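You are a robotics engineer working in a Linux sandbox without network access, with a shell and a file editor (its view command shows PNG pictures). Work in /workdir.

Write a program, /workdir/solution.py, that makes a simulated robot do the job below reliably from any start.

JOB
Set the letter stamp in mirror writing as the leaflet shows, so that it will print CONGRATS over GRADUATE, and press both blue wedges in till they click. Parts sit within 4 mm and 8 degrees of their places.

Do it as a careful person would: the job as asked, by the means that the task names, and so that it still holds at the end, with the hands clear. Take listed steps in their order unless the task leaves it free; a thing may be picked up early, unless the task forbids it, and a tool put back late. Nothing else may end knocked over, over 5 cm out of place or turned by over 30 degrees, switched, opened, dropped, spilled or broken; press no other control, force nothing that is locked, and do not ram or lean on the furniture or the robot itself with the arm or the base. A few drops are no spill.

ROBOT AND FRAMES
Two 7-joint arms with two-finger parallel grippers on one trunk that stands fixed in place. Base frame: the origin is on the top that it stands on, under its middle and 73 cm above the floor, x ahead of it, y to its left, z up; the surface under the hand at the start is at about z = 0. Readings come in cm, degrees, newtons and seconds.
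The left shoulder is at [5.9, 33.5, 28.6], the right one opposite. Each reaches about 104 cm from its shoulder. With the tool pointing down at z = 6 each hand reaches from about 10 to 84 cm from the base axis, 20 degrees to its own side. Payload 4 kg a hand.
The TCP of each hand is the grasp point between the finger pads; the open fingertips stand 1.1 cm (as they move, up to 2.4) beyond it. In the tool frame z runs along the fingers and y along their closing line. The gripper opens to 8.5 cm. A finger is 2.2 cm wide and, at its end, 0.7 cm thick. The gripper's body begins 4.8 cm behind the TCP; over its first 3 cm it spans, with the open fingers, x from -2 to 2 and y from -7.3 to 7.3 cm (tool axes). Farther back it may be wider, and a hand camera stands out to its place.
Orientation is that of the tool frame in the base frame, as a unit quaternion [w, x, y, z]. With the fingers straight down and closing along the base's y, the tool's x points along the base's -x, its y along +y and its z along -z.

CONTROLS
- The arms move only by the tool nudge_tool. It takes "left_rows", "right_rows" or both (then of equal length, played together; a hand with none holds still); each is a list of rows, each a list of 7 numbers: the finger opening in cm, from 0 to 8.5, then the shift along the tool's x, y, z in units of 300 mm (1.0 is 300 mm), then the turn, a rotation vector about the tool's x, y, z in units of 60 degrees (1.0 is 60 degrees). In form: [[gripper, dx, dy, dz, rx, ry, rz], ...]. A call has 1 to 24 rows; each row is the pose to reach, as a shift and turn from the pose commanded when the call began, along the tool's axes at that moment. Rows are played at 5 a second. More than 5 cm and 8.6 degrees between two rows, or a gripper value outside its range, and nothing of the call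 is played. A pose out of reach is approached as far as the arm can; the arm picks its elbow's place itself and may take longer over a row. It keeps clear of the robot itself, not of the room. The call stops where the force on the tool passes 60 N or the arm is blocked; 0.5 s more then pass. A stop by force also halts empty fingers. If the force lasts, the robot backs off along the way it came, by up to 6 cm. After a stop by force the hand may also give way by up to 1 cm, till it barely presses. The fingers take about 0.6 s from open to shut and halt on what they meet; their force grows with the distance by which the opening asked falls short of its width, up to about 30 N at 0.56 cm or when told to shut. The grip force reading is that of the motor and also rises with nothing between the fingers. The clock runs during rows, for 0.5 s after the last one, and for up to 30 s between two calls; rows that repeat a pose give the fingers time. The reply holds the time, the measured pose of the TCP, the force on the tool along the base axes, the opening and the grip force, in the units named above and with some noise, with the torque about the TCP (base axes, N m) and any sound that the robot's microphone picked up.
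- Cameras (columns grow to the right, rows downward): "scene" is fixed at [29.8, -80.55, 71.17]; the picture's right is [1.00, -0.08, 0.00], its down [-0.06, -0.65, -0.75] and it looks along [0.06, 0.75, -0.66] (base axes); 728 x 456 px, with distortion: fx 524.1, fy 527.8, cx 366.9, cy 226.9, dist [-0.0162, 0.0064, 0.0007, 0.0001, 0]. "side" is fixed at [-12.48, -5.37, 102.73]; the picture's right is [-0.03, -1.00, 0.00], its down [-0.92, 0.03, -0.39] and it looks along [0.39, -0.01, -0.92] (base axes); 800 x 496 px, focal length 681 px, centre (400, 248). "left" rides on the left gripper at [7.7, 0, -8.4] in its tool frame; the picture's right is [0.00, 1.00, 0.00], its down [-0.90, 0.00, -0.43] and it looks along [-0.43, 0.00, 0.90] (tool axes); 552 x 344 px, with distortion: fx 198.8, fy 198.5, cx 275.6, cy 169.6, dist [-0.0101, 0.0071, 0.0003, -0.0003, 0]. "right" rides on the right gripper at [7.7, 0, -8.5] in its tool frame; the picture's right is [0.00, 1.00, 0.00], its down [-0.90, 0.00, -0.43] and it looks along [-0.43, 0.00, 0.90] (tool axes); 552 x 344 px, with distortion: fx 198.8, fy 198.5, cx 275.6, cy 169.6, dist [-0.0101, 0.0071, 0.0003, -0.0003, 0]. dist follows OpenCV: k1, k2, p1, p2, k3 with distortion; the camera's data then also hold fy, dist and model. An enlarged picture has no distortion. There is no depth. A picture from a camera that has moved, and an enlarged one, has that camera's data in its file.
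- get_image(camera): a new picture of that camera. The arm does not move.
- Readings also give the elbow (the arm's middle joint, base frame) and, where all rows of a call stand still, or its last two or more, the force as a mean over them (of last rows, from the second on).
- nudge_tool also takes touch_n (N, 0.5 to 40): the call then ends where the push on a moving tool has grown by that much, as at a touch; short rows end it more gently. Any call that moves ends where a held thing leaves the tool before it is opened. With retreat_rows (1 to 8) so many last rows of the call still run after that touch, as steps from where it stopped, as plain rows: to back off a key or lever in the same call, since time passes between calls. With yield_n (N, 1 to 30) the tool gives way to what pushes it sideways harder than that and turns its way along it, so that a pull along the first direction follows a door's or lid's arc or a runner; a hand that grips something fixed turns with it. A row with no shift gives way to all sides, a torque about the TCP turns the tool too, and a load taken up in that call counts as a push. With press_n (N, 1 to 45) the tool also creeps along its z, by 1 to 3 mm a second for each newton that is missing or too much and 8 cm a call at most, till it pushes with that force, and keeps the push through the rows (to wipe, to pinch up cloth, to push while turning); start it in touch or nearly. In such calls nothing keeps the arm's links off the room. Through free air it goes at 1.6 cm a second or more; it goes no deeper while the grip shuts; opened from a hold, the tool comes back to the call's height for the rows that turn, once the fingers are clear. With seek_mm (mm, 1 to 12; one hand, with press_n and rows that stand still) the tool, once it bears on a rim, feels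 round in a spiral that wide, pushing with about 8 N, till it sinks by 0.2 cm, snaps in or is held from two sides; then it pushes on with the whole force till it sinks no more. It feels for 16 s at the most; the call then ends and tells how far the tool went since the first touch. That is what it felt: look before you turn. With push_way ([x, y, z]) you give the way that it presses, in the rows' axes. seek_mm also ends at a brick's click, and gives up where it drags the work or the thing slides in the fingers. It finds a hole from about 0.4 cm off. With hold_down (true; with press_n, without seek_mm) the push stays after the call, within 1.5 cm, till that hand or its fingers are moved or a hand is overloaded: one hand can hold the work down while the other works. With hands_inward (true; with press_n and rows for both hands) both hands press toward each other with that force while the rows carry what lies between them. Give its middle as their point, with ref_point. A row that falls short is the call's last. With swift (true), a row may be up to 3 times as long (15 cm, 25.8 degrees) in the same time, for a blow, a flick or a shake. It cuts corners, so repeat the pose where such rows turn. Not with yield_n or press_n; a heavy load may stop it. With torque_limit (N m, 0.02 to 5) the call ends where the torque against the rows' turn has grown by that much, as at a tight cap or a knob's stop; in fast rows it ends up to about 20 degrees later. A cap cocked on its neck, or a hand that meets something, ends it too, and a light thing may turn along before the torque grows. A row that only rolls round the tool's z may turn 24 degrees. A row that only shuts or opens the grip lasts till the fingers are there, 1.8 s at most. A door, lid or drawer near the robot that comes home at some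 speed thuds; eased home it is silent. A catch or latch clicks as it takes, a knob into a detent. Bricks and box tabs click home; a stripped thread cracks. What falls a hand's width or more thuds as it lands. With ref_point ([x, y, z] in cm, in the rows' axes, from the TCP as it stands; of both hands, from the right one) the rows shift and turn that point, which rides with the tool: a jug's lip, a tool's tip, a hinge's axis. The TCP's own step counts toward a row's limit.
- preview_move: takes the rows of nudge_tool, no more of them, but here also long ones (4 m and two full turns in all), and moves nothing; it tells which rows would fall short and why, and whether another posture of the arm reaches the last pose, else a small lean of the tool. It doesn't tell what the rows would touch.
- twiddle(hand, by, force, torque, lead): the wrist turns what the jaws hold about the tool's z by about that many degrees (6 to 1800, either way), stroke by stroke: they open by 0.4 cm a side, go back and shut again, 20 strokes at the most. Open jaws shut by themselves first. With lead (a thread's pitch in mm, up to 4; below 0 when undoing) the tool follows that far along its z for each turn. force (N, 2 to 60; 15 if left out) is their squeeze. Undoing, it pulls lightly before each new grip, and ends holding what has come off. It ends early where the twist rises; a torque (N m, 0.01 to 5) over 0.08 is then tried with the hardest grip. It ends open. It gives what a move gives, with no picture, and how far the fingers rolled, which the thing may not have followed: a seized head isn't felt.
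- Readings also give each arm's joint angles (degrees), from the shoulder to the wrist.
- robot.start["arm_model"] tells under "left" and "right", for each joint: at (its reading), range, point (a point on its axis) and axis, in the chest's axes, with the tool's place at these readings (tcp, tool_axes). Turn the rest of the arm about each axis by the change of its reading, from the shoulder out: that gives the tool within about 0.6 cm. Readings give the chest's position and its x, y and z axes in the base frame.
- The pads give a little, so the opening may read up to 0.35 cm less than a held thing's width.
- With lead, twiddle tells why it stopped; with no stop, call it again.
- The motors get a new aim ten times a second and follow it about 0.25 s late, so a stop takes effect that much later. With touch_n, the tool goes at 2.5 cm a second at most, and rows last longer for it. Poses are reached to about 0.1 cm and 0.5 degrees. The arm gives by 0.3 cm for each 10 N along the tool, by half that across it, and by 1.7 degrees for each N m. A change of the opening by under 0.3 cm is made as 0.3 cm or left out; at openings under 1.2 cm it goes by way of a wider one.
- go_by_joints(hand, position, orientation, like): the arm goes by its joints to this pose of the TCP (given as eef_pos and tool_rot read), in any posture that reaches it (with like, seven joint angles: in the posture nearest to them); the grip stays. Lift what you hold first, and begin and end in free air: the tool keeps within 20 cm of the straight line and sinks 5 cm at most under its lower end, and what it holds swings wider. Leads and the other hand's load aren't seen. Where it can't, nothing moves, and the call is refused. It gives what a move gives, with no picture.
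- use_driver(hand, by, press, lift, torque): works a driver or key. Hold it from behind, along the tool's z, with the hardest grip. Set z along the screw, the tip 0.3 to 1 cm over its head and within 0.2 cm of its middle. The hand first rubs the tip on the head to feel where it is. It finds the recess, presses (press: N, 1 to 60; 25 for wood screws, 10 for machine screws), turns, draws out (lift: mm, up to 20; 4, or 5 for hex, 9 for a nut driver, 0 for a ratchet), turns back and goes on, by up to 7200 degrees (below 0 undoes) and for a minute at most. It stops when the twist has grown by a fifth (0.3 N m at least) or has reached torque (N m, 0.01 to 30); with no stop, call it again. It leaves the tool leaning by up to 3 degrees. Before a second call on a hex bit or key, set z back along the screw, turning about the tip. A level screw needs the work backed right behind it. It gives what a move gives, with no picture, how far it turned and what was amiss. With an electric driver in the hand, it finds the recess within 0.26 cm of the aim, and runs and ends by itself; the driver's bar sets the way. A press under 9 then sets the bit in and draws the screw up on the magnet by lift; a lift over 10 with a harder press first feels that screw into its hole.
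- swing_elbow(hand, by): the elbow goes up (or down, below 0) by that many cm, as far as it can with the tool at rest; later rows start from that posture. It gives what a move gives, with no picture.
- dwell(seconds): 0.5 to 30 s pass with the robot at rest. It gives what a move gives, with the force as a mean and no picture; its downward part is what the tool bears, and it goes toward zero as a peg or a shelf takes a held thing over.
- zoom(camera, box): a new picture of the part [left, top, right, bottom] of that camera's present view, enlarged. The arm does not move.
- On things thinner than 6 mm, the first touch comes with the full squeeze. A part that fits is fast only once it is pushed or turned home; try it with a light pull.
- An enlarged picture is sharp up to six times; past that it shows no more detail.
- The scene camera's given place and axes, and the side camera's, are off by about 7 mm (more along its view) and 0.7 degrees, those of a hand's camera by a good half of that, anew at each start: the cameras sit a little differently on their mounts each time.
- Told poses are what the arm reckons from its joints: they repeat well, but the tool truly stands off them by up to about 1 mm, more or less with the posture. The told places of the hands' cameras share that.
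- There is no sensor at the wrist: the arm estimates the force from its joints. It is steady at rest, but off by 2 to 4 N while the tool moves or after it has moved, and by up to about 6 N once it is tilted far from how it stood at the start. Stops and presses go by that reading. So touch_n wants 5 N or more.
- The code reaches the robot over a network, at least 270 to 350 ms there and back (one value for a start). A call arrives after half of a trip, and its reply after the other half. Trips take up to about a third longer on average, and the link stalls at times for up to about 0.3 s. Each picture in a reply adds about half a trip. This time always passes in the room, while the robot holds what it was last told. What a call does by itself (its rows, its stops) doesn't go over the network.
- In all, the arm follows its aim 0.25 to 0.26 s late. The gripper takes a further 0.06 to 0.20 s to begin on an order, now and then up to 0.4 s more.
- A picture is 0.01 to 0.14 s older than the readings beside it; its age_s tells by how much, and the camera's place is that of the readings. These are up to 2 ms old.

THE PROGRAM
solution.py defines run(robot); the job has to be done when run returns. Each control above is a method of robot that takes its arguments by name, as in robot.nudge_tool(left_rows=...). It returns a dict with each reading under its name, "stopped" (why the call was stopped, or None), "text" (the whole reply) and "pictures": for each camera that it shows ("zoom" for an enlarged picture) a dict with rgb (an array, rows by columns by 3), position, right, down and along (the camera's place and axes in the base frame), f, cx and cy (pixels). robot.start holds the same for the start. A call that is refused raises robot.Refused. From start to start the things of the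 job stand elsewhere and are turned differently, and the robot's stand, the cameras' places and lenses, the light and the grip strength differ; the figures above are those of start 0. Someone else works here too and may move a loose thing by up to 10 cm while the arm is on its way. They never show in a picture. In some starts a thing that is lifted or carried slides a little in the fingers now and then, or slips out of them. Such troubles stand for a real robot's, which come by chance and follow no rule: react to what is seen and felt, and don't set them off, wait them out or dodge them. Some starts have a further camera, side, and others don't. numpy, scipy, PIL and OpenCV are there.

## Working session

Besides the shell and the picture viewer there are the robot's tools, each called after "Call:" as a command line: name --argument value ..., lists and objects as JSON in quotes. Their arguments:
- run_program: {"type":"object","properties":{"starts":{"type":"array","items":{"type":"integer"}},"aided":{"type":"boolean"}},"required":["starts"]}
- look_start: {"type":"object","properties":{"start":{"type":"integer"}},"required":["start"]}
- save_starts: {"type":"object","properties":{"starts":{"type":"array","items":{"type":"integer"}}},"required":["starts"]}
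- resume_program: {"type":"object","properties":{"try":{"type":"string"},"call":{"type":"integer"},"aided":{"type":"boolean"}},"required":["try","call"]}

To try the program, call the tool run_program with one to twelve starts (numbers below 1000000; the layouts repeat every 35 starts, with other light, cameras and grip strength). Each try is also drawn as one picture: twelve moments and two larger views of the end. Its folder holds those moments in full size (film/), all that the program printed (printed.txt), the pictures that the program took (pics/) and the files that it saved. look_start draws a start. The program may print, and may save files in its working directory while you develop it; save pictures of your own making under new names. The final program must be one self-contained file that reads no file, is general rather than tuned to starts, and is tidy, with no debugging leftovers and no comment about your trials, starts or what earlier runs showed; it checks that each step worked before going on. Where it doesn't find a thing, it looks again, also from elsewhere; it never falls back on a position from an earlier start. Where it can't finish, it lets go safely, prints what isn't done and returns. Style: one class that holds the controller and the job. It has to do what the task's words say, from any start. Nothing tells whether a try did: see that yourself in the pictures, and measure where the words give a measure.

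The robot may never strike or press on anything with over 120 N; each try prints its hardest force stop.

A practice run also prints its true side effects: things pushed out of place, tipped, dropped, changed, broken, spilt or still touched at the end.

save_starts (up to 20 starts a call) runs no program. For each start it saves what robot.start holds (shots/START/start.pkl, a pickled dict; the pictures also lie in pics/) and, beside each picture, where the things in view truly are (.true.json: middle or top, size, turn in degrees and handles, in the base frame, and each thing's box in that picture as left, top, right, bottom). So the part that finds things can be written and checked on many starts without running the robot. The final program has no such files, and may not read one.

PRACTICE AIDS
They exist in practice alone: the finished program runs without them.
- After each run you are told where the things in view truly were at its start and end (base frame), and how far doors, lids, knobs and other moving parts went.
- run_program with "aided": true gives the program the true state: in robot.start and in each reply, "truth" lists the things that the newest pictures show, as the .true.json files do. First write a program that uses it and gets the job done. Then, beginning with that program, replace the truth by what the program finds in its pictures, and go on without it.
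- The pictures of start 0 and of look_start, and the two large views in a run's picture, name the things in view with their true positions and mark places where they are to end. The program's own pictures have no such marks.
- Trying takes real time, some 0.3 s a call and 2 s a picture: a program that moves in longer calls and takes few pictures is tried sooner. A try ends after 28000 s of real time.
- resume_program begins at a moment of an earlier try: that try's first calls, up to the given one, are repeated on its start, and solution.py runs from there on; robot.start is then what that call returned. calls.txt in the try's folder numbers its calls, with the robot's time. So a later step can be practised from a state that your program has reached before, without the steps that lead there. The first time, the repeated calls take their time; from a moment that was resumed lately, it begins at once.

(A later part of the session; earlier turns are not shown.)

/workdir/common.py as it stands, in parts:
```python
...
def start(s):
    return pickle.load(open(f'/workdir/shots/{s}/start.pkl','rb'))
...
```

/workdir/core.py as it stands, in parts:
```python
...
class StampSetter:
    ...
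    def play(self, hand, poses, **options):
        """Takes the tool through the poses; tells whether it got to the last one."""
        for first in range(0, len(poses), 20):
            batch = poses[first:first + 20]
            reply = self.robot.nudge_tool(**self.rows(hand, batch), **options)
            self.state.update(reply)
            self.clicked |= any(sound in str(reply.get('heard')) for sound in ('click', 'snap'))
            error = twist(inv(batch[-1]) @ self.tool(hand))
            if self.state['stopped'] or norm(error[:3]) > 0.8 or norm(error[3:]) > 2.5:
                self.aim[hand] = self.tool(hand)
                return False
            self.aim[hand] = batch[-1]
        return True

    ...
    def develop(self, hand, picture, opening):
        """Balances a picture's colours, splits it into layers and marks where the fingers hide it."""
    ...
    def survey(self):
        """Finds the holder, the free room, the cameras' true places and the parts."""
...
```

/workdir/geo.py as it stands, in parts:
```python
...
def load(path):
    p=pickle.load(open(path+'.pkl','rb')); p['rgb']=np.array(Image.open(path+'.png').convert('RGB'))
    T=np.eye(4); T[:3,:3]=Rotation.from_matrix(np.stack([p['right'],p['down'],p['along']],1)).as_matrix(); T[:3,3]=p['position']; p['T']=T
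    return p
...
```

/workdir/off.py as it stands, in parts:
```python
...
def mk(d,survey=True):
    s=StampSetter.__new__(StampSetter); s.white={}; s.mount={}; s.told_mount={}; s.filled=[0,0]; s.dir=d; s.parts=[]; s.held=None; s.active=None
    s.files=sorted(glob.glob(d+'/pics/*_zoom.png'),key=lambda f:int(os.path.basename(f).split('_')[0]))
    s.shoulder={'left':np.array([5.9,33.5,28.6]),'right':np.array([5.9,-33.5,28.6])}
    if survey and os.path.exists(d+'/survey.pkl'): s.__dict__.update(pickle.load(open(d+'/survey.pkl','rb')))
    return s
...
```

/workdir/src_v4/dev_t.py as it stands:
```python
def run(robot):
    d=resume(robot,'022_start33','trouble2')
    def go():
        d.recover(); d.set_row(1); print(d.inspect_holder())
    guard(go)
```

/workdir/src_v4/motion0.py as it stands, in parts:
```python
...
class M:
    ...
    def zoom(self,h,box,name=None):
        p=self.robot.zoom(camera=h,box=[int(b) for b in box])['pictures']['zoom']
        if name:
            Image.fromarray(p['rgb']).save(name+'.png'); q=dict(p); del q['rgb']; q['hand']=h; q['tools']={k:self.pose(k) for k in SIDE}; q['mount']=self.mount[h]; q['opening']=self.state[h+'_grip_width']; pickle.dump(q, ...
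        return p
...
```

```bash
cd /workdir && ls runs/029_start170/pics/*.png | tail -16 | tr '\n' ' '; python - <<'E'
import glob,cv2,numpy as np
fs=sorted(glob.glob('runs/029_start170/pics/*_zoom.png'))[-14:]
ims=[]
for f in fs:
    im=cv2.resize(cv2.imread(f),(400,250)); cv2.putText(im,f.split('/')[-1][:4],(4,16),0,0.6,(0,255,255),2); ims.append(im)
while len(ims)%4: ims.append(ims[0]*0)
cv2.imwrite('v/a.png',np.vstack([np.hstack(ims[i:i+4]) for i in range(0,len(ims),4)]))
E
cat src/dev_res.py; cat src/dev_t.py; cat src/dev_run.py; awk '$2>780 && $2<1100' runs/029_start174/calls.txt | tr '\n' ';' | sed 's/nudge_tool/n/g;s/ s / /g' | cut -c1-3000
```

```text
runs/029_start170/pics/465_zoom.png runs/029_start170/pics/471_zoom.png runs/029_start170/pics/472_zoom.png runs/029_start170/pics/479_zoom.png runs/029_start170/pics/481_zoom.png runs/029_start170/pics/484_zoom.png runs/029_start170/pics/491_zoom.png runs/029_start170/pics/492_zoom.png runs/029_start170/pics/499_zoom.png runs/029_start170/pics/501_zoom.png runs/029_start170/pics/503_zoom.png runs/029_start170/pics/505_zoom.png runs/029_start170/pics/506_zoom.png runs/029_start170/pics/510_zoom.png runs/029_start170/pics/516_zoom.png runs/029_start170/pics/519_zoom.png def resume(robot,R,pk):
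    d=Dev.__new__(Dev); d.robot=robot; d.state=dict(robot.start); d.slack=0
    d.__dict__.update(pickle.load(open('/workdir/runs/'+R+'/survey.pkl','rb'))); room=d.room
    d.__dict__.update(pickle.load(open('/workdir/runs/'+R+'/'+pk+'.pkl','rb'))); d.room=room.astype(float); d.n=0; d.ntroubles=0; d.troubles=(Trouble,ValueError,robot.Refused)
    d.aim={h:d.tool(h) for h in SIDE}
    if not hasattr(d,'lens'): d.lens={h:dict(f=198.8,cx=275.6,cy=169.6) for h in SIDE}
    pickle.dump(d.snap(),open('survey.pkl','wb'))
    return d
def run(robot):
    d=resume(robot,'024_start90','trouble4')
    def go():
        d.recover(); d.set_row(1); print(d.inspect_holder())
    guard(go)
def run(robot):
    guard(Dev(robot).run)
442 781.7 n;443 782.0 zoom;444 783.4 zoom;445 784.8 n;446 785.8 n;447 788.0 n;448 789.5 n;449 791.1 n;450 792.6 n;451 793.0 zoom;452 799.0 n;453 801.0 n;454 801.5 preview_move;455 806.5 n;456 812.3 n;457 813.9 n;458 814.9 n;459 819.8 n;460 822.3 n;461 826.1 go_by_joints;462 830.6 n;463 830.9 zoom;464 834.0 n;465 834.4 zoom;466 839.1 n;467 839.5 preview_move;468 840.1 preview_move;469 846.0 preview_move;470 851.0 n;471 856.1 n;472 856.5 zoom;473 859.7 n;474 861.3 n;475 862.8 n;476 864.5 n;477 866.5 n;478 868.2 n;479 870.5 n;480 872.1 n;481 873.8 n;482 874.1 zoom;483 875.4 preview_move;484 878.3 n;485 878.7 zoom;486 881.2 n;487 883.1 n;488 884.7 n;489 886.2 n;490 888.9 n;491 889.2 zoom;492 890.4 zoom;493 891.7 n;494 892.8 n;495 895.1 n;496 896.5 n;497 898.0 n;498 899.4 n;499 899.8 zoom;500 900.6 preview_move;501 901.0 preview_move;502 901.4 preview_move;503 901.8 preview_move;504 902.1 preview_move;505 902.5 preview_move;506 903.0 preview_move;507 903.4 preview_move;508 911.0 preview_move;509 913.6 n;510 914.0 zoom;511 916.4 n;512 918.1 n;513 919.8 n;514 921.2 n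;515 923.3 n;516 925.1 n;517 927.3 n;518 928.7 n;519 930.3 n;520 930.7 zoom;521 932.1 preview_move;522 937.2 n;523 939.5 n;524 950.6 go_by_joints;525 951.0 preview_move;526 954.4 n;527 954.7 zoom;528 957.5 n;529 959.9 n;530 961.3 n;531 962.8 n;532 965.5 n;533 966.9 n;534 968.4 n;535 971.8 n;536 972.2 zoom;537 973.9 preview_move;538 976.2 n;539 976.5 zoom;540 977.1 preview_move;541 980.4 n;542 980.7 zoom;543 981.3 preview_move;544 986.1 n;545 987.6 n;546 987.9 zoom;547 1013.9 n;548 1014.2 zoom;549 1024.5 n;550 1024.9 preview_move;551 1029.8 n;552 1031.2 n;553 1031.6 zoom;554 1033.7 n;555 1035.6 n;556 1037.0 n;557 1038.5 n;558 1041.8 n;559 1043.4 n;560 1045.6 n;561 1047.0 n;562 1048.8 n;563 1049.3 preview_move;564 1053.6 n;565 1053.9 zoom;566 1054.5 preview_move;567 1057.8 n;568 1058.1 zoom;569 1058.7 preview_move;570 1063.6 n;571 1065.2 n;572 1065.5 zoom;573 1074.2 preview_move;574 1075.4 n;575 1075.8 zoom;576 1078.3 n;577 1080.0 n;578 1081.4 n;579 1083.0 n;580 1084.5 n;581 1084.8 zoom;582 1086.0 zoom;583 1087.3 n;584 1088.4 n;585 1091.0 n;586 1092.5 n;587 1093.9 n;588 1095.4 n;589 1095.7 zoom;590 1099.3 n;591 1099.7 zoom;
```

View /workdir/v/a.png

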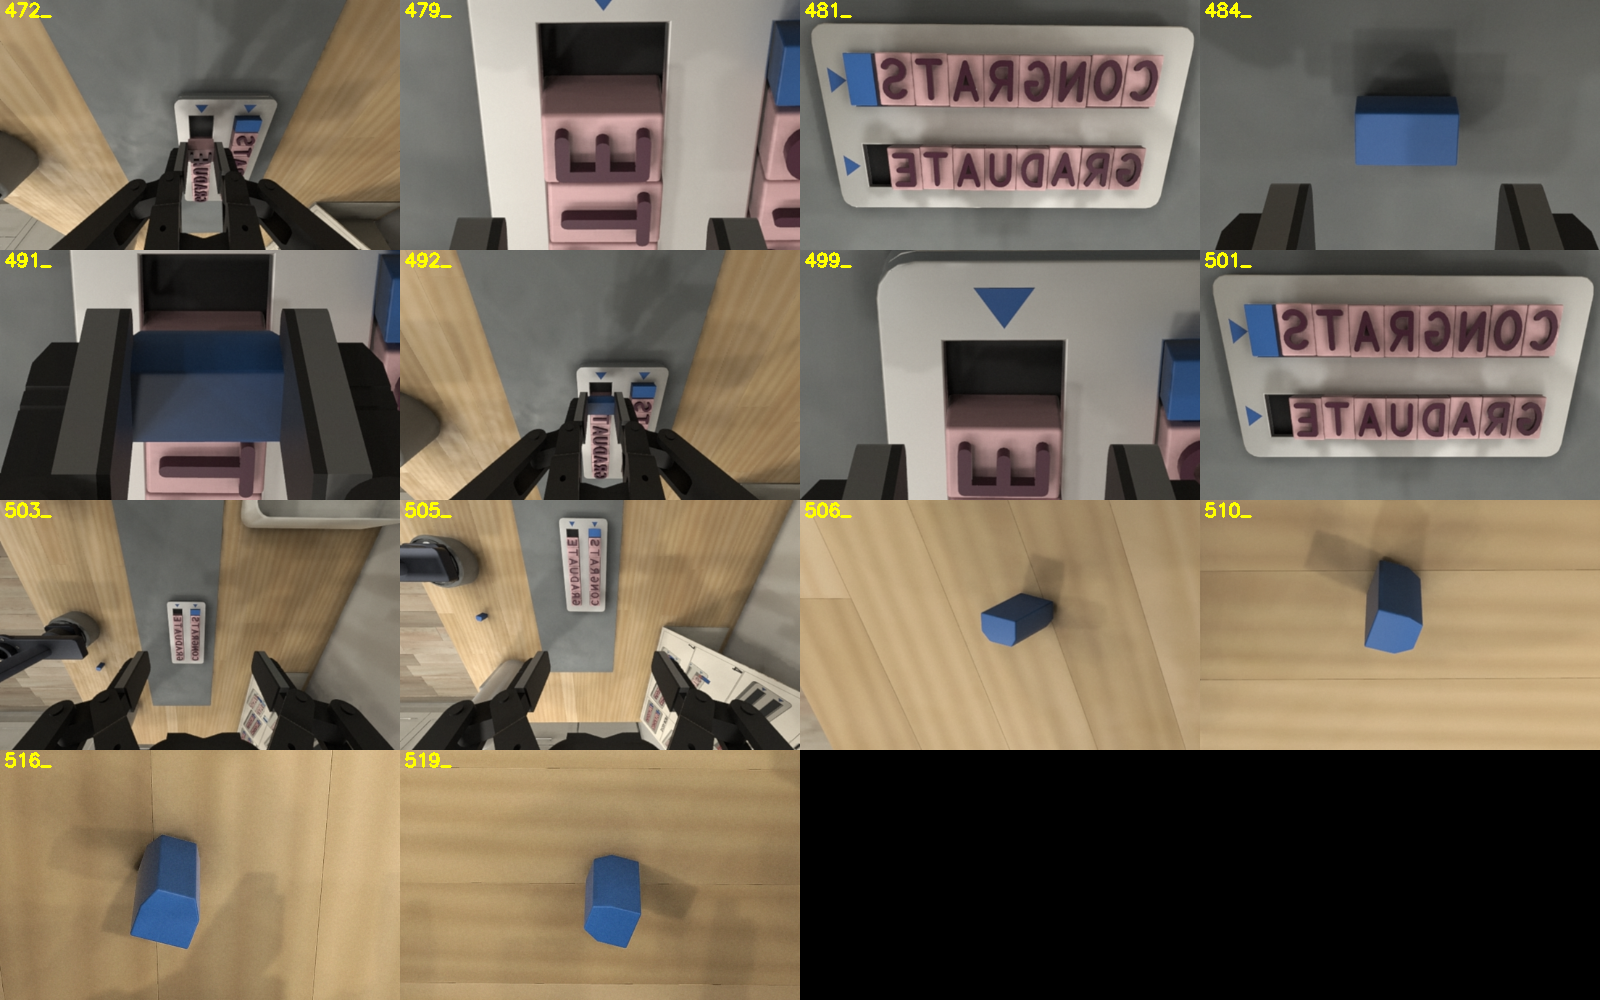

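```bash
cd /workdir && python - <<'E'
import glob,cv2,numpy as np
fs=sorted(glob.glob('runs/029_start174/pics/*_zoom.png'),key=lambda f:int(f.split('/')[-1].split('_')[0]))
calls=[l.split() for l in open('runs/029_start174/calls.txt') if l.split()[-1]=='zoom']
print(len(fs),len(calls))
sel=[(f,c) for f,c in zip(fs,calls) if 1070<float(c[1])<1420][:20]
ims=[]
for f,c in sel:
    im=cv2.resize(cv2.imread(f),(400,250)); cv2.putText(im,c[0]+' '+c[1],(4,16),0,0.6,(0,255,255),2); ims.append(im)
while len(ims)%4: ims.append(ims[0]*0)
cv2.imwrite('v/a.png',np.vstack([np.hstack(ims[i:i+4]) for i in range(0,len(ims),4)]))
E
awk '$2>1099 && $2<1330' runs/029_start174/calls.txt | tr '\n' ';' | sed 's/nudge_tool/n/g;s/ s / /g' | cut -c1-3000
```

```text
202 202
590 1099.3 n;591 1099.7 zoom;592 1105.7 n;593 1106.2 preview_move;594 1109.0 n;595 1109.4 zoom;596 1111.8 n;597 1113.5 n;598 1115.2 n;599 1116.8 n;600 1121.7 n;601 1124.6 n;602 1124.9 zoom;603 1125.9 zoom;604 1127.6 n;605 1128.7 n;606 1130.8 n;607 1132.0 n;608 1132.4 zoom;609 1133.3 zoom;610 1134.6 n;611 1135.7 n;612 1137.7 n;613 1139.0 n;614 1139.3 zoom;615 1140.2 zoom;616 1141.5 n;617 1142.6 n;618 1144.6 n;619 1145.9 n;620 1146.2 zoom;621 1147.1 zoom;622 1148.4 n;623 1149.5 n;624 1151.7 n;625 1153.3 n;626 1155.0 n;627 1155.4 zoom;628 1157.7 n;629 1159.0 n;630 1161.6 n;631 1163.7 n;632 1165.8 n;633 1167.8 n;634 1169.9 n;635 1171.9 n;636 1174.8 n;637 1176.2 n;638 1181.1 n;639 1182.6 n;640 1183.8 n;641 1186.5 n;642 1188.6 n;643 1190.6 n;644 1192.7 n;645 1194.7 n;646 1196.8 n;647 1199.7 n;648 1200.9 n;649 1204.8 n;650 1209.6 n;651 1211.1 n;652 1212.3 n;653 1215.0 n;654 1217.0 n;655 1219.1 n;656 1221.1 n;657 1223.2 n;658 1225.2 n;659 1228.1 n;660 1229.6 n;661 1231.2 n;662 1232.7 n;663 1236.0 n;664 1236.3 zoom;665 1239.3 n;666 1239.6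 zoom;667 1242.6 n;668 1243.9 n;669 1246.5 n;670 1248.6 n;671 1250.7 n;672 1252.7 n;673 1254.8 n;674 1256.8 n;675 1259.7 n;676 1261.1 n;677 1266.0 n;678 1267.5 n;679 1268.7 n;680 1271.4 n;681 1273.4 n;682 1275.5 n;683 1277.6 n;684 1279.6 n;685 1281.7 n;686 1284.5 n;687 1286.2 n;688 1291.1 n;689 1292.5 n;690 1296.2 n;691 1297.5 n;692 1300.1 n;693 1302.2 n;694 1304.2 n;695 1306.3 n;696 1308.4 n;697 1310.4 n;698 1313.3 n;699 1314.9 n;700 1316.6 n;701 1318.0 n;702 1321.3 n;703 1321.7 zoom;704 1324.7 n;705 1325.1 zoom;706 1328.1 n;707 1329.3 n;
```

View /workdir/v/a.png

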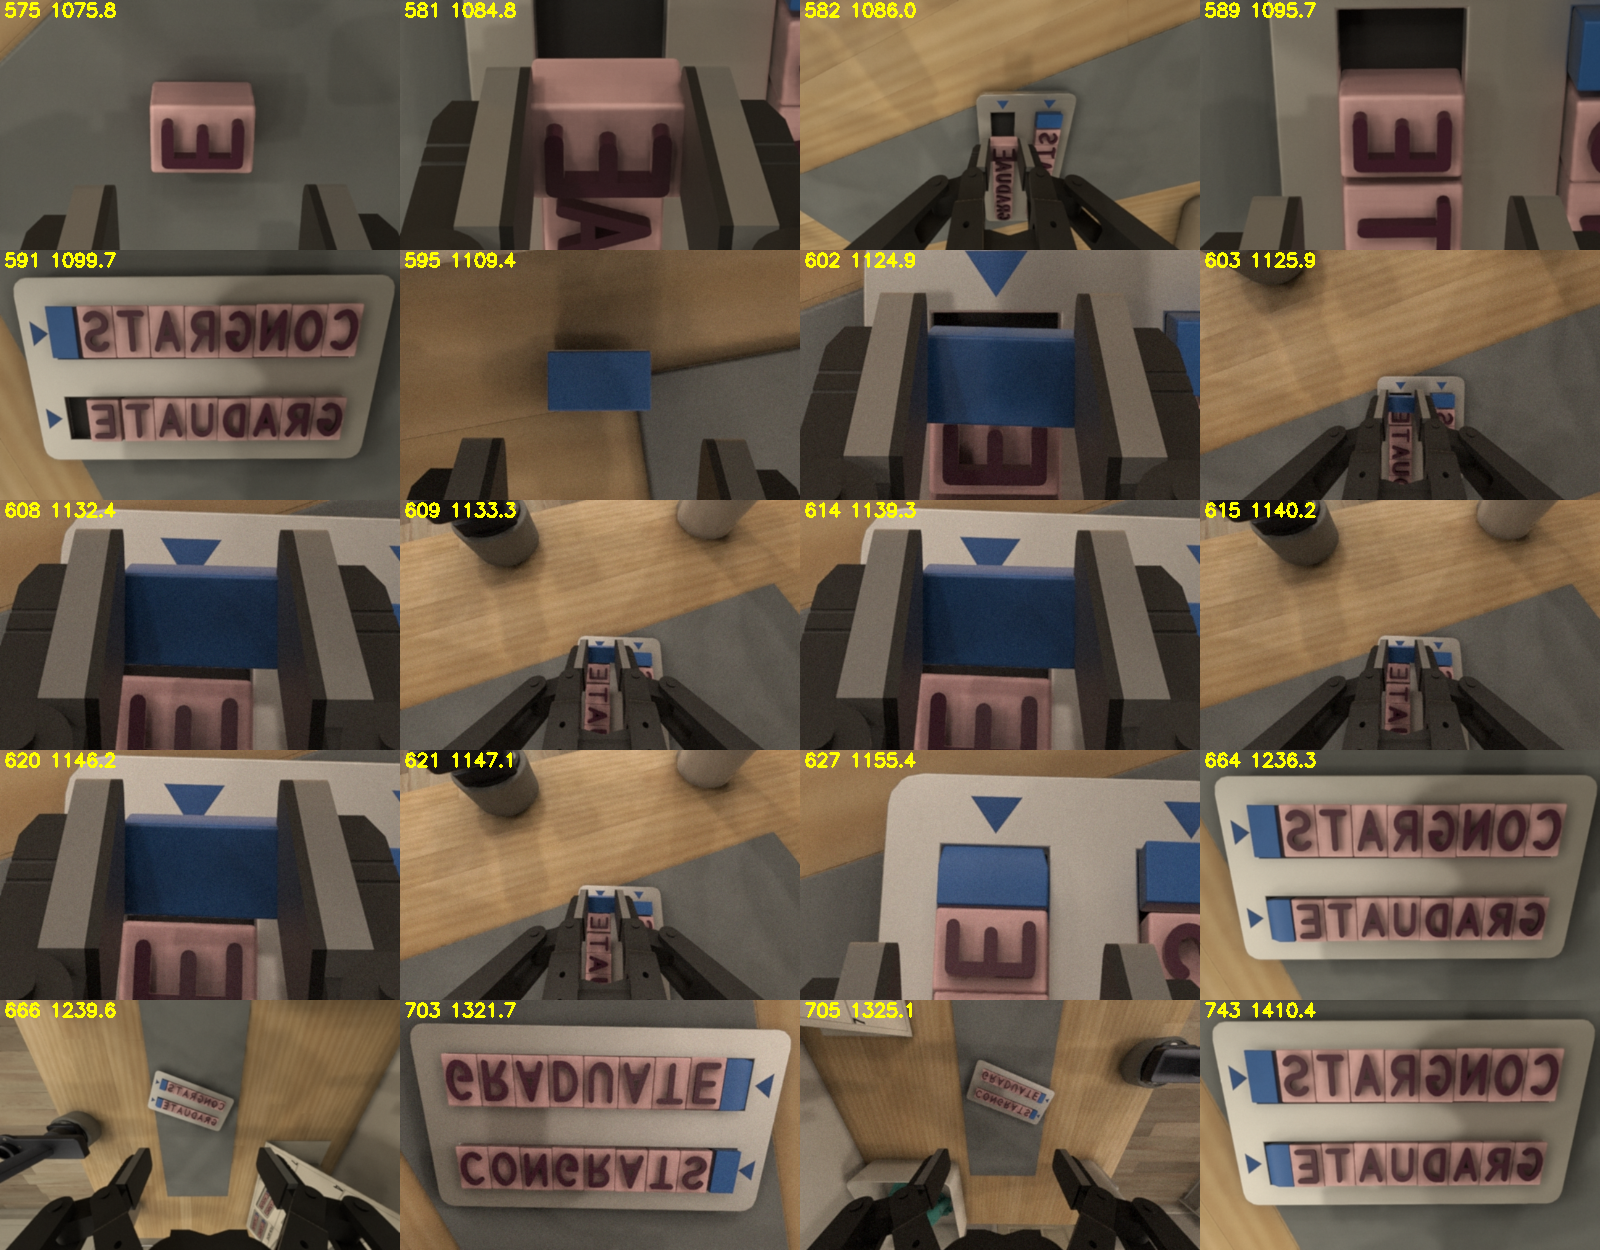

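```bash
cd /workdir && cp solution.py final_029.py && cp -r src src_v5 && cat > src/dev_t.py <<'E'
def run(robot):
    print(robot.start['text'])
    h='right' if robot.start['right_eef_pos'][2]<10 else 'left'
    robot.zoom(camera=h,box=[200,120,352,260])
    robot.get_image(camera='scene')
    r=robot.nudge_tool(**{h+'_rows':[[3.0,0,0,0,0,0,0]]*2}); print(r['text'])
    robot.zoom(camera=h,box=[200,120,352,260])
    r=robot.nudge_tool(**{h+'_rows':[[3.0,0,0,-k*1.5/30,0,0,0] for k in (1,2,3)]}); print(r['text'])
    robot.zoom(camera=h,box=[0,0,552,344])
E
cp src/dev_t.py solution.py
python - <<'E'
import glob,cv2,numpy as np
fs=sorted(glob.glob('runs/029_start174/pics/*_zoom.png'),key=lambda f:int(f.split('/')[-1].split('_')[0]))
calls=[l.split() for l in open('runs/029_start174/calls.txt') if l.split()[-1]=='zoom']
ims=[]
for f,c in zip(fs,calls):
    if float(c[1])>1120: break
    im=cv2.imread(f); h,w=im.shape[:2]; b=im[h//4:3*h//4,w//4:3*w//4].astype(float)
    if ((b[...,0]-b[...,2])>30).mean()>0.04:
        im=cv2.resize(im,(400,250)); cv2.putText(im,c[0]+' '+c[1],(4,16),0,0.6,(0,255,255),2); ims.append(im)
while len(ims)%4: ims.append(ims[0]*0)
cv2.imwrite('v/a.png',np.vstack([np.hstack(ims[i:i+4]) for i in range(0,len(ims),4)]))
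E
```

```text
(no output)
```

View /workdir/v/a.png

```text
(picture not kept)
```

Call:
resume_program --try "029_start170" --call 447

```text
start 170: the program ran to its end; ended at 785 s after 6 calls; force stops 0; side effects: none; picture: runs/030_start170/film.png
truly, at the start (base frame, cm): stamp holder middle [29.7, -1.5, 1.2], turned -90.0 degrees; letter c tile middle [18.9, -1.8, 1.3], turned -79.0 degrees; letter o tile middle [37.4, 15.2, 1.3], turned 35.0 degrees; letter n tile middle [15.0, 9.6, 1.1], turned 9.0 degrees; letter g tile middle [30.6, -28.9, 1.3], turned 83.0 degrees; letter r tile middle [38.5, -28.3, 1.1], turned -44.0 degrees; letter a tile middle [20.0, -8.5, 1.3], turned -111.0 degrees; letter t tile middle [15.4, -16.2, 1.2], turned -131.0 degrees; letter s tile middle [22.4, -24.3, 1.3], turned 113.0 degrees; letter g tile middle [43.2, -10.1, 0.9], turned -106.0 degrees; letter r tile middle [9.9, -13.4, 0.9], turned 180.0 degrees; letter a tile middle [26.5, -17.9, 1.3], turned -104.0 degrees; letter d tile middle [28.1, 29.1, 1.3], turned 15.0 degrees; letter u tile middle [14.7, 24.6, 1.1], turned 96.0 degrees; letter a tile middle [38.3, 0.1, 1.1], turned 117.0 degrees; letter t tile middle [19.4, 1.8, 1.3], turned 108.0 degrees
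truly, at the end (base frame, cm): stamp holder middle [29.7, -1.6, 1.2], turned -90.0 degrees; letter c tile middle [31.9, -8.7, 2.2], turned -90.0 degrees; letter o tile middle [31.9, -6.9, 2.2], turned -90.0 degrees; letter n tile middle [31.9, -5.1, 2.2], turned 90.0 degrees; letter g tile middle [27.4, -8.7, 2.2], turned -90.0 degrees; letter r tile middle [31.9, -1.5, 2.2], turned -90.0 degrees; letter a tile middle [31.9, 0.3, 2.2], turned -90.0 degrees; letter t tile middle [27.5, 2.2, 2.2], turned -91.0 degrees; letter s tile middle [32.0, 3.9, 2.2], turned 90.0 degrees; letter g tile middle [31.9, -3.3, 2.2], turned -90.0 degrees; letter r tile middle [27.4, -6.9, 2.2], turned -90.0 degrees; letter a tile middle [27.5, -5.1, 2.2], turned -91.0 degrees; letter d tile middle [27.4, -3.2, 2.2], turned -91.0 degrees; letter u tile middle [27.4, -1.4, 2.2], turned -91.0 degrees; letter a tile middle [27.4, 0.4, 2.2], turned -91.0 degrees; letter t tile middle [32.0, 2.1, 2.2], turned -90.0 degrees
08, 58.11, 24.76]
left_tool_rot: [0.002, 1.0, -0.026, 0.001]
left_wrist_force: [1.5, -0.9, 0.1]
left_wrist_torque: [0.3, 0.07, 0.0]
left_grip_width: 2.95
left_grip_force: 0.1
left_joint angles: [-15.2, 2.6, 45.0, 116.4, -2.3, 62.0, 64.3]
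left_elbow: [8.1, 34.3, 70.6]
right_eef_pos: [27.54, 6.48, 4.85]
right_tool_rot: [0.006, 0.713, 0.701, -0.012]
right_wrist_force: [0.1, -1.7, 2.2]
right_wrist_torque: [0.35, 0.09, 0.09]
right_grip_width: 2.4
right_grip_force: 40.0
right_joint angles: [44.1, 43.3, -26.6, 102.5, 27.5, 42.3, 3.5]
right_elbow: [27.0, -13.51, 59.39]
right joints allow a turn about the tool's z of: [260.0, -200.0]
chest position: [0.0, 0.01, 28.56]
chest axes: [[1.0, 0.0, 0.0], [0.0, 1.0, 0.0], [0.0, 0.0, 1.0]]
stopped in row 7 (right hand): the force on the tool changed by as much as was asked; the commanded pose now lies on the row's line, as far along as the tool got
clock: 782.2
left_eef_pos: [22.08, 58.11, 24.76]
left_tool_rot: [0.002, 1.0, -0.026, 0.001]
left_wrist_force: [1.5, -0.9, 0.1]
left_mean force: [1.52, -0.93, 0.15]
left_wrist_torque: [0.29, 0.07, 0.0]
left_grip_width: 2.95
left_grip_force: 0.0
left_joint angles: [-15.2, 2.6, 45.0, 116.4, -2.3, 62.0, 64.3]
left_elbow: [8.1, 34.3, 70.6]
right_eef_pos: [27.55, 6.49, 4.85]
right_tool_rot: [0.005, 0.713, 0.701, -0.012]
right_wrist_force: [0.2, -1.7, 1.8]
right_mean force: [0.23, -1.75, 1.87]
right_wrist_torque: [0.38, 0.05, 0.1]
right_grip_width: 2.95
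right_grip_force: 0.1
right_joint angles: [44.1, 43.3, -26.6, 102.5, 27.5, 42.3, 3.4]
right_elbow: [27.0, -13.51, 59.39]
right joints allow a turn about the tool's z of: [260.0, -200.0]
chest position: [0.0, 0.01, 28.56]
chest axes: [[1.0, 0.0, 0.0], [0.0, 1.0, 0.0], [0.0, 0.0, 1.0]]
clock: 784.1
left_eef_pos: [22.08, 58.11, 24.76]
left_tool_rot: [0.002, 1.0, -0.026, 0.001]
left_wrist_force: [1.5, -1.0, 0.2]
left_wrist_torque: [0.31, 0.08, 0.01]
left_grip_width: 2.95
left_grip_force: 0.1
left_joint angles: [-15.2, 2.6, 45.0, 116.4, -2.3, 62.0, 64.3]
left_elbow: [8.1, 34.3, 70.6]
right_eef_pos: [27.58, 6.64, 9.36]
right_tool_rot: [0.006, 0.713, 0.701, -0.011]
right_wrist_force: [-0.3, -1.2, -0.7]
right_wrist_torque: [0.3, -0.06, -0.15]
right_grip_width: 2.95
right_grip_force: 0.0
right_joint angles: [42.4, 39.0, -29.3, 100.4, 24.5, 48.6, 5.9]
right_elbow: [25.81, -15.8, 61.49]
right joints allow a turn about the tool's z of: [260.0, -200.0]
chest position: [0.0, 0.01, 28.56]
chest axes: [[1.0, 0.0, 0.0], [0.0, 1.0, 0.0], [0.0, 0.0, 1.0]]
```

```bash
cd /workdir; ls runs/030_start170/pics | tr '\n' ' '; python - <<'E'
import glob,cv2,numpy as np
fs=sorted(glob.glob('runs/030_start170/pics/*.png'))[-8:]
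fs=[f for f in fs if 'left' not in f]
ims=[]
for f in fs:
    im=cv2.resize(cv2.imread(f),(530,380)); cv2.putText(im,f.split('/')[-1],(4,16),0,0.6,(0,255,255),2); ims.append(im)
while len(ims)%3: ims.append(ims[0]*0)
cv2.imwrite('v/a.png',np.vstack([np.hstack(ims[i:i+3]) for i in range(0,len(ims),3)]))
E
grep -h -B1 -A3 "FILL . wedge" runs/028_start15[2-5]/log.txt | head -5; grep -h "touch_n': 7" runs/028_start152/log.txt | cut -c1-150 | tail -12
```

```text
498_zoom.json 498_zoom.png 499_scene.json 499_scene.png 501_zoom.json 501_zoom.png 503_zoom.json 503_zoom.png DONE S 44.176
FILL 0 wedge t 595.7
INSPECT [8, 0]
play left 15 True t 600.4 at [42.22, 19.78, 13.91] err [-0.06, 0.03, -0.06, -0.05, 0.36, -0.15] F [2.2, -0.8, -1.1] w 8.53 None  [7.0, 24.0, -17.0, 112.0, 9.0, 45.0, 56.0]
view 110 left f 490.1
play left 8 False t 591.3 at [48.45, 11.99, 4.47] err [0.23, -0.01, -0.46, 0.11, 0.15, 0.14] F [2.1, 0.7, 0.1] w 2.4 stopped in row 8 (left hand): the
play left 8 False t 652.2 at [50.66, 12.08, 4.13] err [0.09, 0.06, -0.36, 0.16, 0.02, 0.21] F [1.7, 0.5, 0.1] w 2.4 stopped in row 8 (left hand): the 
play right 8 False t 702.8 at [35.5, 15.09, 5.53] err [0.59, 0.04, -1.13, -0.28, -0.08, 0.14] F [-1.0, 0.0, -0.2] w 2.4 stopped in row 5 (right hand):
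play right 8 False t 710.5 at [35.79, 15.28, 4.92] err [0.2, -0.1, -0.58, 0.21, 0.0, -0.36] F [-0.3, 2.3, 0.1] w 2.4 stopped in row 8 (right hand): th
play right 8 False t 773.5 at [37.81, 15.37, 4.57] err [-0.02, -0.09, -0.58, -0.0, 0.09, 0.01] F [0.0, 0.9, 2.4] w 2.4 stopped in row 8 (right hand): 
play right 8 False t 801.2 at [39.7, 15.55, 4.53] err [-0.01, -0.05, -0.56, -0.19, 0.01, 0.07] F [0.3, 0.6, 1.6] w 2.4 stopped in row 8 (right hand): 
play right 8 False t 828.6 at [42.07, 15.86, 4.59] err [0.1, -0.02, -0.62, 0.02, -0.09, -0.2] F [-0.9, -0.5, 2.5] w 2.4 stopped in row 8 (right hand):
play right 8 False t 857.6 at [43.22, 16.01, 4.58] err [0.05, 0.02, -0.63, 0.12, -0.0, -0.17] F [-0.7, 0.2, 1.7] w 2.4 stopped in row 8 (right hand): 
play left 8 False t 893.5 at [45.0, 16.19, 4.37] err [0.05, -0.01, -0.58, 0.06, -0.29, -0.14] F [1.2, 0.0, -0.2] w 2.4 stopped in row 8 (left hand): t
play left 8 False t 927.1 at [47.33, 16.35, 4.47] err [-0.1, 0.04, -0.51, -0.26, 0.07, -0.1] F [0.7, 0.8, 0.9] w 2.4 stopped in row 8 (left hand): the
play right 8 False t 969.3 at [48.44, 16.55, 4.48] err [0.09, -0.01, -0.44, -0.12, 0.49, 0.08] F [-0.4, -1.2, 0.9] w 2.4 stopped in row 8 (right hand)
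play left 8 True t 1008.9 at [50.75, 16.76, 4.28] err [0.02, 0.04, -0.24, -0.38, -0.18, 0.13] F [2.2, 0.9, 2.1] w 2.4 None {'touch_n': 7} [44.0, 57.0,
```

View /workdir/v/a.png

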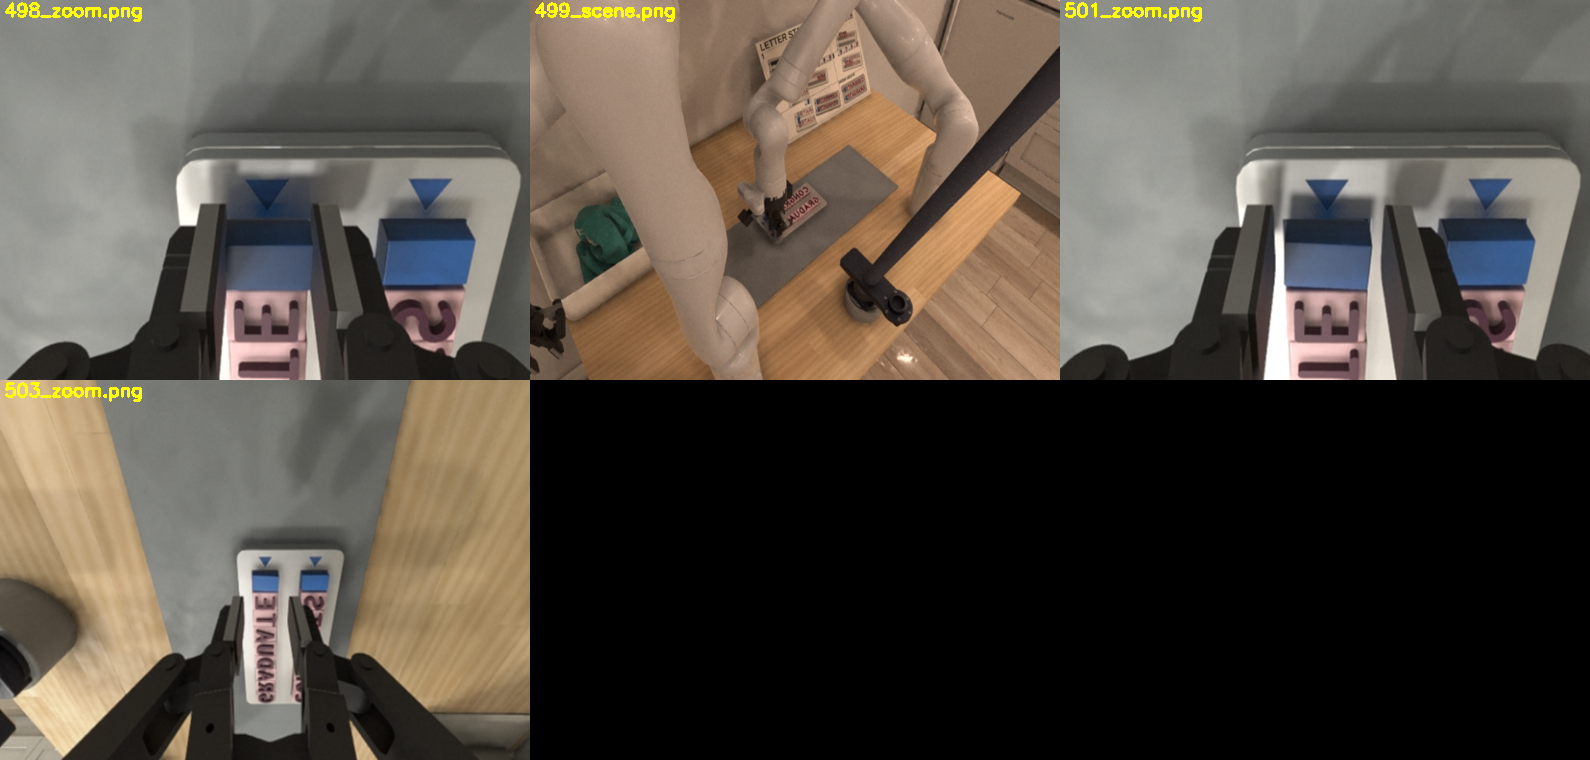

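```bash
cd /workdir && cat > solution.py <<'E'
def run(robot):
    print([l for l in robot.start['text'].split('\n') if not l.startswith(('left','chest'))])
    robot.zoom(camera='right',box=[200,120,352,260])
    robot.zoom(camera='right',box=[0,0,552,344])
    robot.get_image(camera='scene')
E
```

```text
(no output)
```

Call:
resume_program --try "029_start170" --call 448

```text
start 170: the program ran to its end; ended at 783 s after 3 calls; force stops 0; side effects: none; picture: runs/031_start170/film.png
truly, at the start (base frame, cm): stamp holder middle [29.7, -1.5, 1.2], turned -90.0 degrees; letter c tile middle [18.9, -1.8, 1.3], turned -79.0 degrees; letter o tile middle [37.4, 15.2, 1.3], turned 35.0 degrees; letter n tile middle [15.0, 9.6, 1.1], turned 9.0 degrees; letter g tile middle [30.6, -28.9, 1.3], turned 83.0 degrees; letter r tile middle [38.5, -28.3, 1.1], turned -44.0 degrees; letter a tile middle [20.0, -8.5, 1.3], turned -111.0 degrees; letter t tile middle [15.4, -16.2, 1.2], turned -131.0 degrees; letter s tile middle [22.4, -24.3, 1.3], turned 113.0 degrees; letter g tile middle [43.2, -10.1, 0.9], turned -106.0 degrees; letter r tile middle [9.9, -13.4, 0.9], turned 180.0 degrees; letter a tile middle [26.5, -17.9, 1.3], turned -104.0 degrees; letter d tile middle [28.1, 29.1, 1.3], turned 15.0 degrees; letter u tile middle [14.7, 24.6, 1.1], turned 96.0 degrees; letter a tile middle [38.3, 0.1, 1.1], turned 117.0 degrees; letter t tile middle [19.4, 1.8, 1.3], turned 108.0 degrees
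truly, at the end (base frame, cm): stamp holder middle [29.7, -1.6, 1.2], turned -90.0 degrees; letter c tile middle [31.9, -8.7, 2.2], turned -90.0 degrees; letter o tile middle [31.9, -6.9, 2.2], turned -90.0 degrees; letter n tile middle [31.9, -5.1, 2.2], turned 90.0 degrees; letter g tile middle [27.4, -8.7, 2.2], turned -90.0 degrees; letter r tile middle [31.9, -1.5, 2.2], turned -90.0 degrees; letter a tile middle [31.9, 0.3, 2.2], turned -90.0 degrees; letter t tile middle [27.5, 2.2, 2.2], turned -91.0 degrees; letter s tile middle [32.0, 3.9, 2.2], turned 90.0 degrees; letter g tile middle [31.9, -3.3, 2.2], turned -90.0 degrees; letter r tile middle [27.4, -6.9, 2.2], turned -90.0 degrees; letter a tile middle [27.5, -5.1, 2.2], turned -90.0 degrees; letter d tile middle [27.4, -3.3, 2.2], turned -90.0 degrees; letter u tile middle [27.4, -1.5, 2.2], turned -91.0 degrees; letter a tile middle [27.4, 0.4, 2.2], turned -91.0 degrees; letter t tile middle [32.0, 2.1, 2.2], turned -90.0 degrees
['clock: 781.3', 'right_eef_pos: [27.57, 6.49, 4.84]', 'right_tool_rot: [0.005, 0.713, 0.701, -0.012]', 'right_wrist_force: [0.1, -1.7, 1.9]', 'right_mean force: [0.21, -1.75, 1.87]', 'right_wrist_torque: [0.35, 0.06, 0.11]', 'right_grip_width: 2.95', 'right_grip_force: 0.2', 'right_joint angles: [44.1, 43.3, -26.6, 102.5, 27.5, 42.3, 3.5]', 'right_elbow: [26.99, -13.49, 59.41]', "right joints allow a turn about the tool's z of: [260.0, -200.0]"]
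```

```bash
cd /workdir; python - <<'E'
import glob,cv2,numpy as np
fs=sorted(glob.glob('runs/031_start170/pics/*.png'))[-3:]
ims=[]
for f in fs:
    im=cv2.resize(cv2.imread(f),(530,380)); cv2.putText(im,f.split('/')[-1],(4,16),0,0.6,(0,255,255),2); ims.append(im)
cv2.imwrite('v/a.png',np.hstack(ims))
E
cat off.py; cat sub.py
```

```text
import sys,pickle,time,glob,os,subprocess
from PIL import Image
subprocess.run('cd src; cat a_head.py b_move.py c_see.py d_survey.py $(ls e_*.py 2>/dev/null) > ../core.py',shell=True)
exec(compile(open('core.py').read(),'core.py','exec'))
np.set_printoptions(precision=2,suppress=True,linewidth=200)
def brief(t): return None if t is None else '%s %s s%.2f v%.2f'%(t.kind,np.round(twist(t.pose),2).tolist(),t.score,t.seen)
def mk(d,survey=True):
    s=StampSetter.__new__(StampSetter); s.white={}; s.mount={}; s.told_mount={}; s.filled=[0,0]; s.dir=d; s.parts=[]; s.held=None; s.active=None
    s.files=sorted(glob.glob(d+'/pics/*_zoom.png'),key=lambda f:int(os.path.basename(f).split('_')[0]))
    s.shoulder={'left':np.array([5.9,33.5,28.6]),'right':np.array([5.9,-33.5,28.6])}
    if survey and os.path.exists(d+'/survey.pkl'): s.__dict__.update(pickle.load(open(d+'/survey.pkl','rb')))
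    return s
def ld(s,n,cal=True):
    p=pickle.load(open(s.dir+'/v%03d.pkl'%n,'rb')); p['rgb']=np.array(Image.open(s.files[n-1]).convert('RGB'))
    h=p['hand']; s.told_mount[h]=p['mount']
    if cal or h not in s.mount: s.mount[h]=p['cal']
    s.filled=p['filled']; v=s.develop(h,p,p['opening']); v.meta=p; return v
def draw(s,v,*ts,k=1):
    im=cv2.resize(v.meta['rgb'],None,fx=k,fy=k,interpolation=cv2.INTER_CUBIC)
    for t in ts:
        f=s.find_edges(v,t.kind,t.pose,.12)
        for u,w in zip((s.project(v,apply(t.pose,f.points))+.5)*k,f.weight): cv2.circle(im,(int(u[0]),int(u[1])),k//2,(0,255,0) if w>.5 else (255,0,0),-1)
    return im
def grid(ims,cols,out='v/a.png',w=None):
    if w: ims=[cv2.resize(im,(w,im.shape[0]*w//im.shape[1]),interpolation=cv2.INTER_AREA) for im in ims]
    H=max(i.shape[0] for i in ims); W=max(i.shape[1] for i in ims); A=np.zeros((H*((len(ims)+cols-1)//cols),W*cols,3),np.uint8)
    for k,im in enumerate(ims): A[k//cols*H:k//cols*H+im.shape[0],k%cols*W:k%cols*W+im.shape[1]]=im
    Image.fromarray(A).save(out)
def mapim(s,views):
    with np.errstate(all='ignore'):
        cs=np.array([s.sample(v,TABLE) for v in views]); d=np.array([norm(TABLE-v.pose[:3,3],axis=-1) for v in views]); d[np.isnan(cs[...,0])]=1e9
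    im=np.nan_to_num(np.take_along_axis(cs,d.argmin(0)[None,...,None],0)[0]).clip(0,255).astype(np.uint8)
    b=s.blocked; im[b&~ndimage.binary_erosion(b)]=(255,0,0)
    return im[::-1,::-1].copy()
def sub(f,a,b):
    f='/workdir/src/'+f; s=open(f).read(); assert s.count(a)==1,(f,a,s.count(a)); open(f,'w').write(s.replace(a,b))
def method(f,name,new):
    import re
    f='/workdir/src/'+f; s=open(f).read()
    m=re.search(r'(    @staticmethod\n)?    def %s\(.*?(?=\n    (def |@|# ---)|\Z)'%name,s,re.S); assert m,name
    open(f,'w').write(s[:m.start()]+new.strip('\n')+'\n'+s[m.end():] if new else s[:m.start()]+s[m.end()+1:])
```

View /workdir/v/a.png

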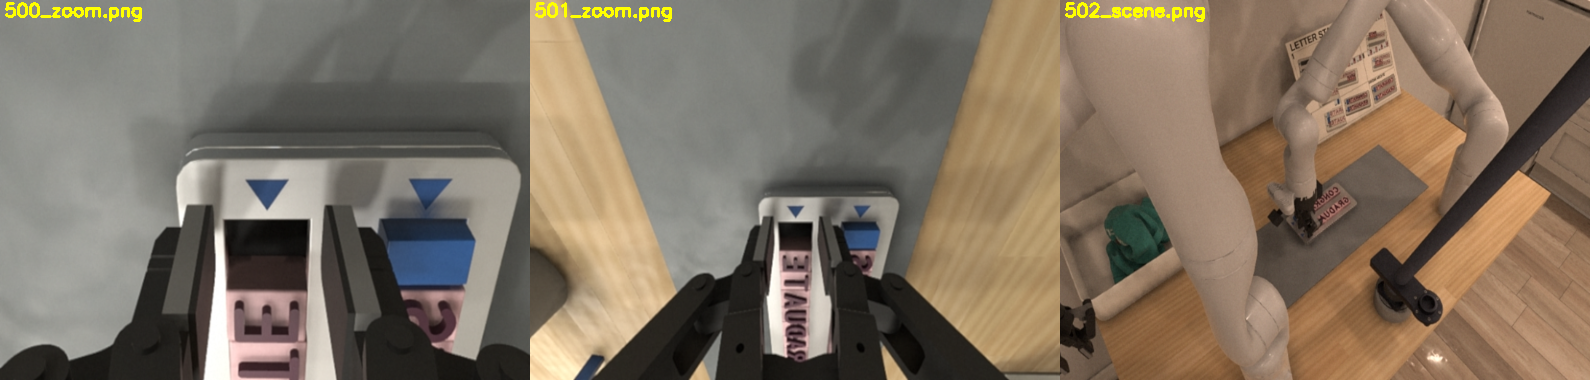

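```bash
cd /workdir && cat runs/029_start174/pics/$(ls runs/029_start174/pics | grep zoom.json | head -1); echo; cat > o174.py <<'E'
exec(open('off.py').read())
import json
R='runs/029_start174'
s=mk(R,False)
calls=[int(l.split()[0]) for l in open(R+'/calls.txt') if l.split()[-1]=='zoom']
ref=pickle.load(open('runs/028_start152/survey.pkl','rb'))
s.told_mount=ref['told_mount']; s.mount=dict(s.told_mount)
def L(call,hand='left',op=3.3):
    f=s.files[calls.index(call)]; p=json.load(open(f[:-3]+'json')); p['rgb']=np.array(Image.open(f).convert('RGB'))
    v=s.develop(hand,p,op); v.meta=p; return v
s.white={'left':np.ones(3),'right':np.ones(3)}
for c in (91,95,595,602,603,608,609,614,620,627):
    v=L(c); t=v.tool; print(c,t[:3,3],'z',t[:3,2],'x',t[:3,0],'lean',np.degrees(np.arccos(-t[2,2])).round(1))
E
python o174.py
```

```text
{"position": [33.01, 32.3, 36.45], "right": [-1.0, -0.0028, -0.0047], "down": [-0.0046, 0.9029, 0.4299], "along": [0.003, 0.4299, -0.9029], "f": 199.3, "cx": 275.3, "cy": 171.0, "age_s": 0.035}
91 [39.52 38.4   7.9 ] z [-0. -0. -1.] x [-0.86  0.5   0.  ] lean 0.2
95 [42.98 27.39 12.9 ] z [ 0.01  0.   -1.  ] x [-0. -1. -0.] lean 0.4
595 [40.7  38.3   7.88] z [ 0.38 -0.25 -0.89] x [ 0.91 -0.07  0.41] lean 27.1
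602 [22.8   7.88  6.97] z [-0.37  0.14 -0.92] x [-0.85  0.33  0.4 ] lean 23.6
603 [22.82  7.88  6.97] z [-0.37  0.14 -0.92] x [-0.85  0.33  0.4 ] lean 23.5
608 [23.66  7.77  7.29] z [-0.65  0.22 -0.73] x [-0.69  0.24  0.69] lean 43.4
609 [23.66  7.77  7.29] z [-0.65  0.22 -0.73] x [-0.69  0.24  0.69] lean 43.4
614 [23.64  7.67  7.33] z [-0.64  0.23 -0.73] x [-0.69  0.24  0.68] lean 43.1
620 [23.69  7.67  7.36] z [-0.64  0.23 -0.73] x [-0.69  0.25  0.68] lean 43.1
627 [27.34  6.28  9.5 ] z [-0.64  0.23 -0.73] x [-0.69  0.25  0.68] lean 43.0
```

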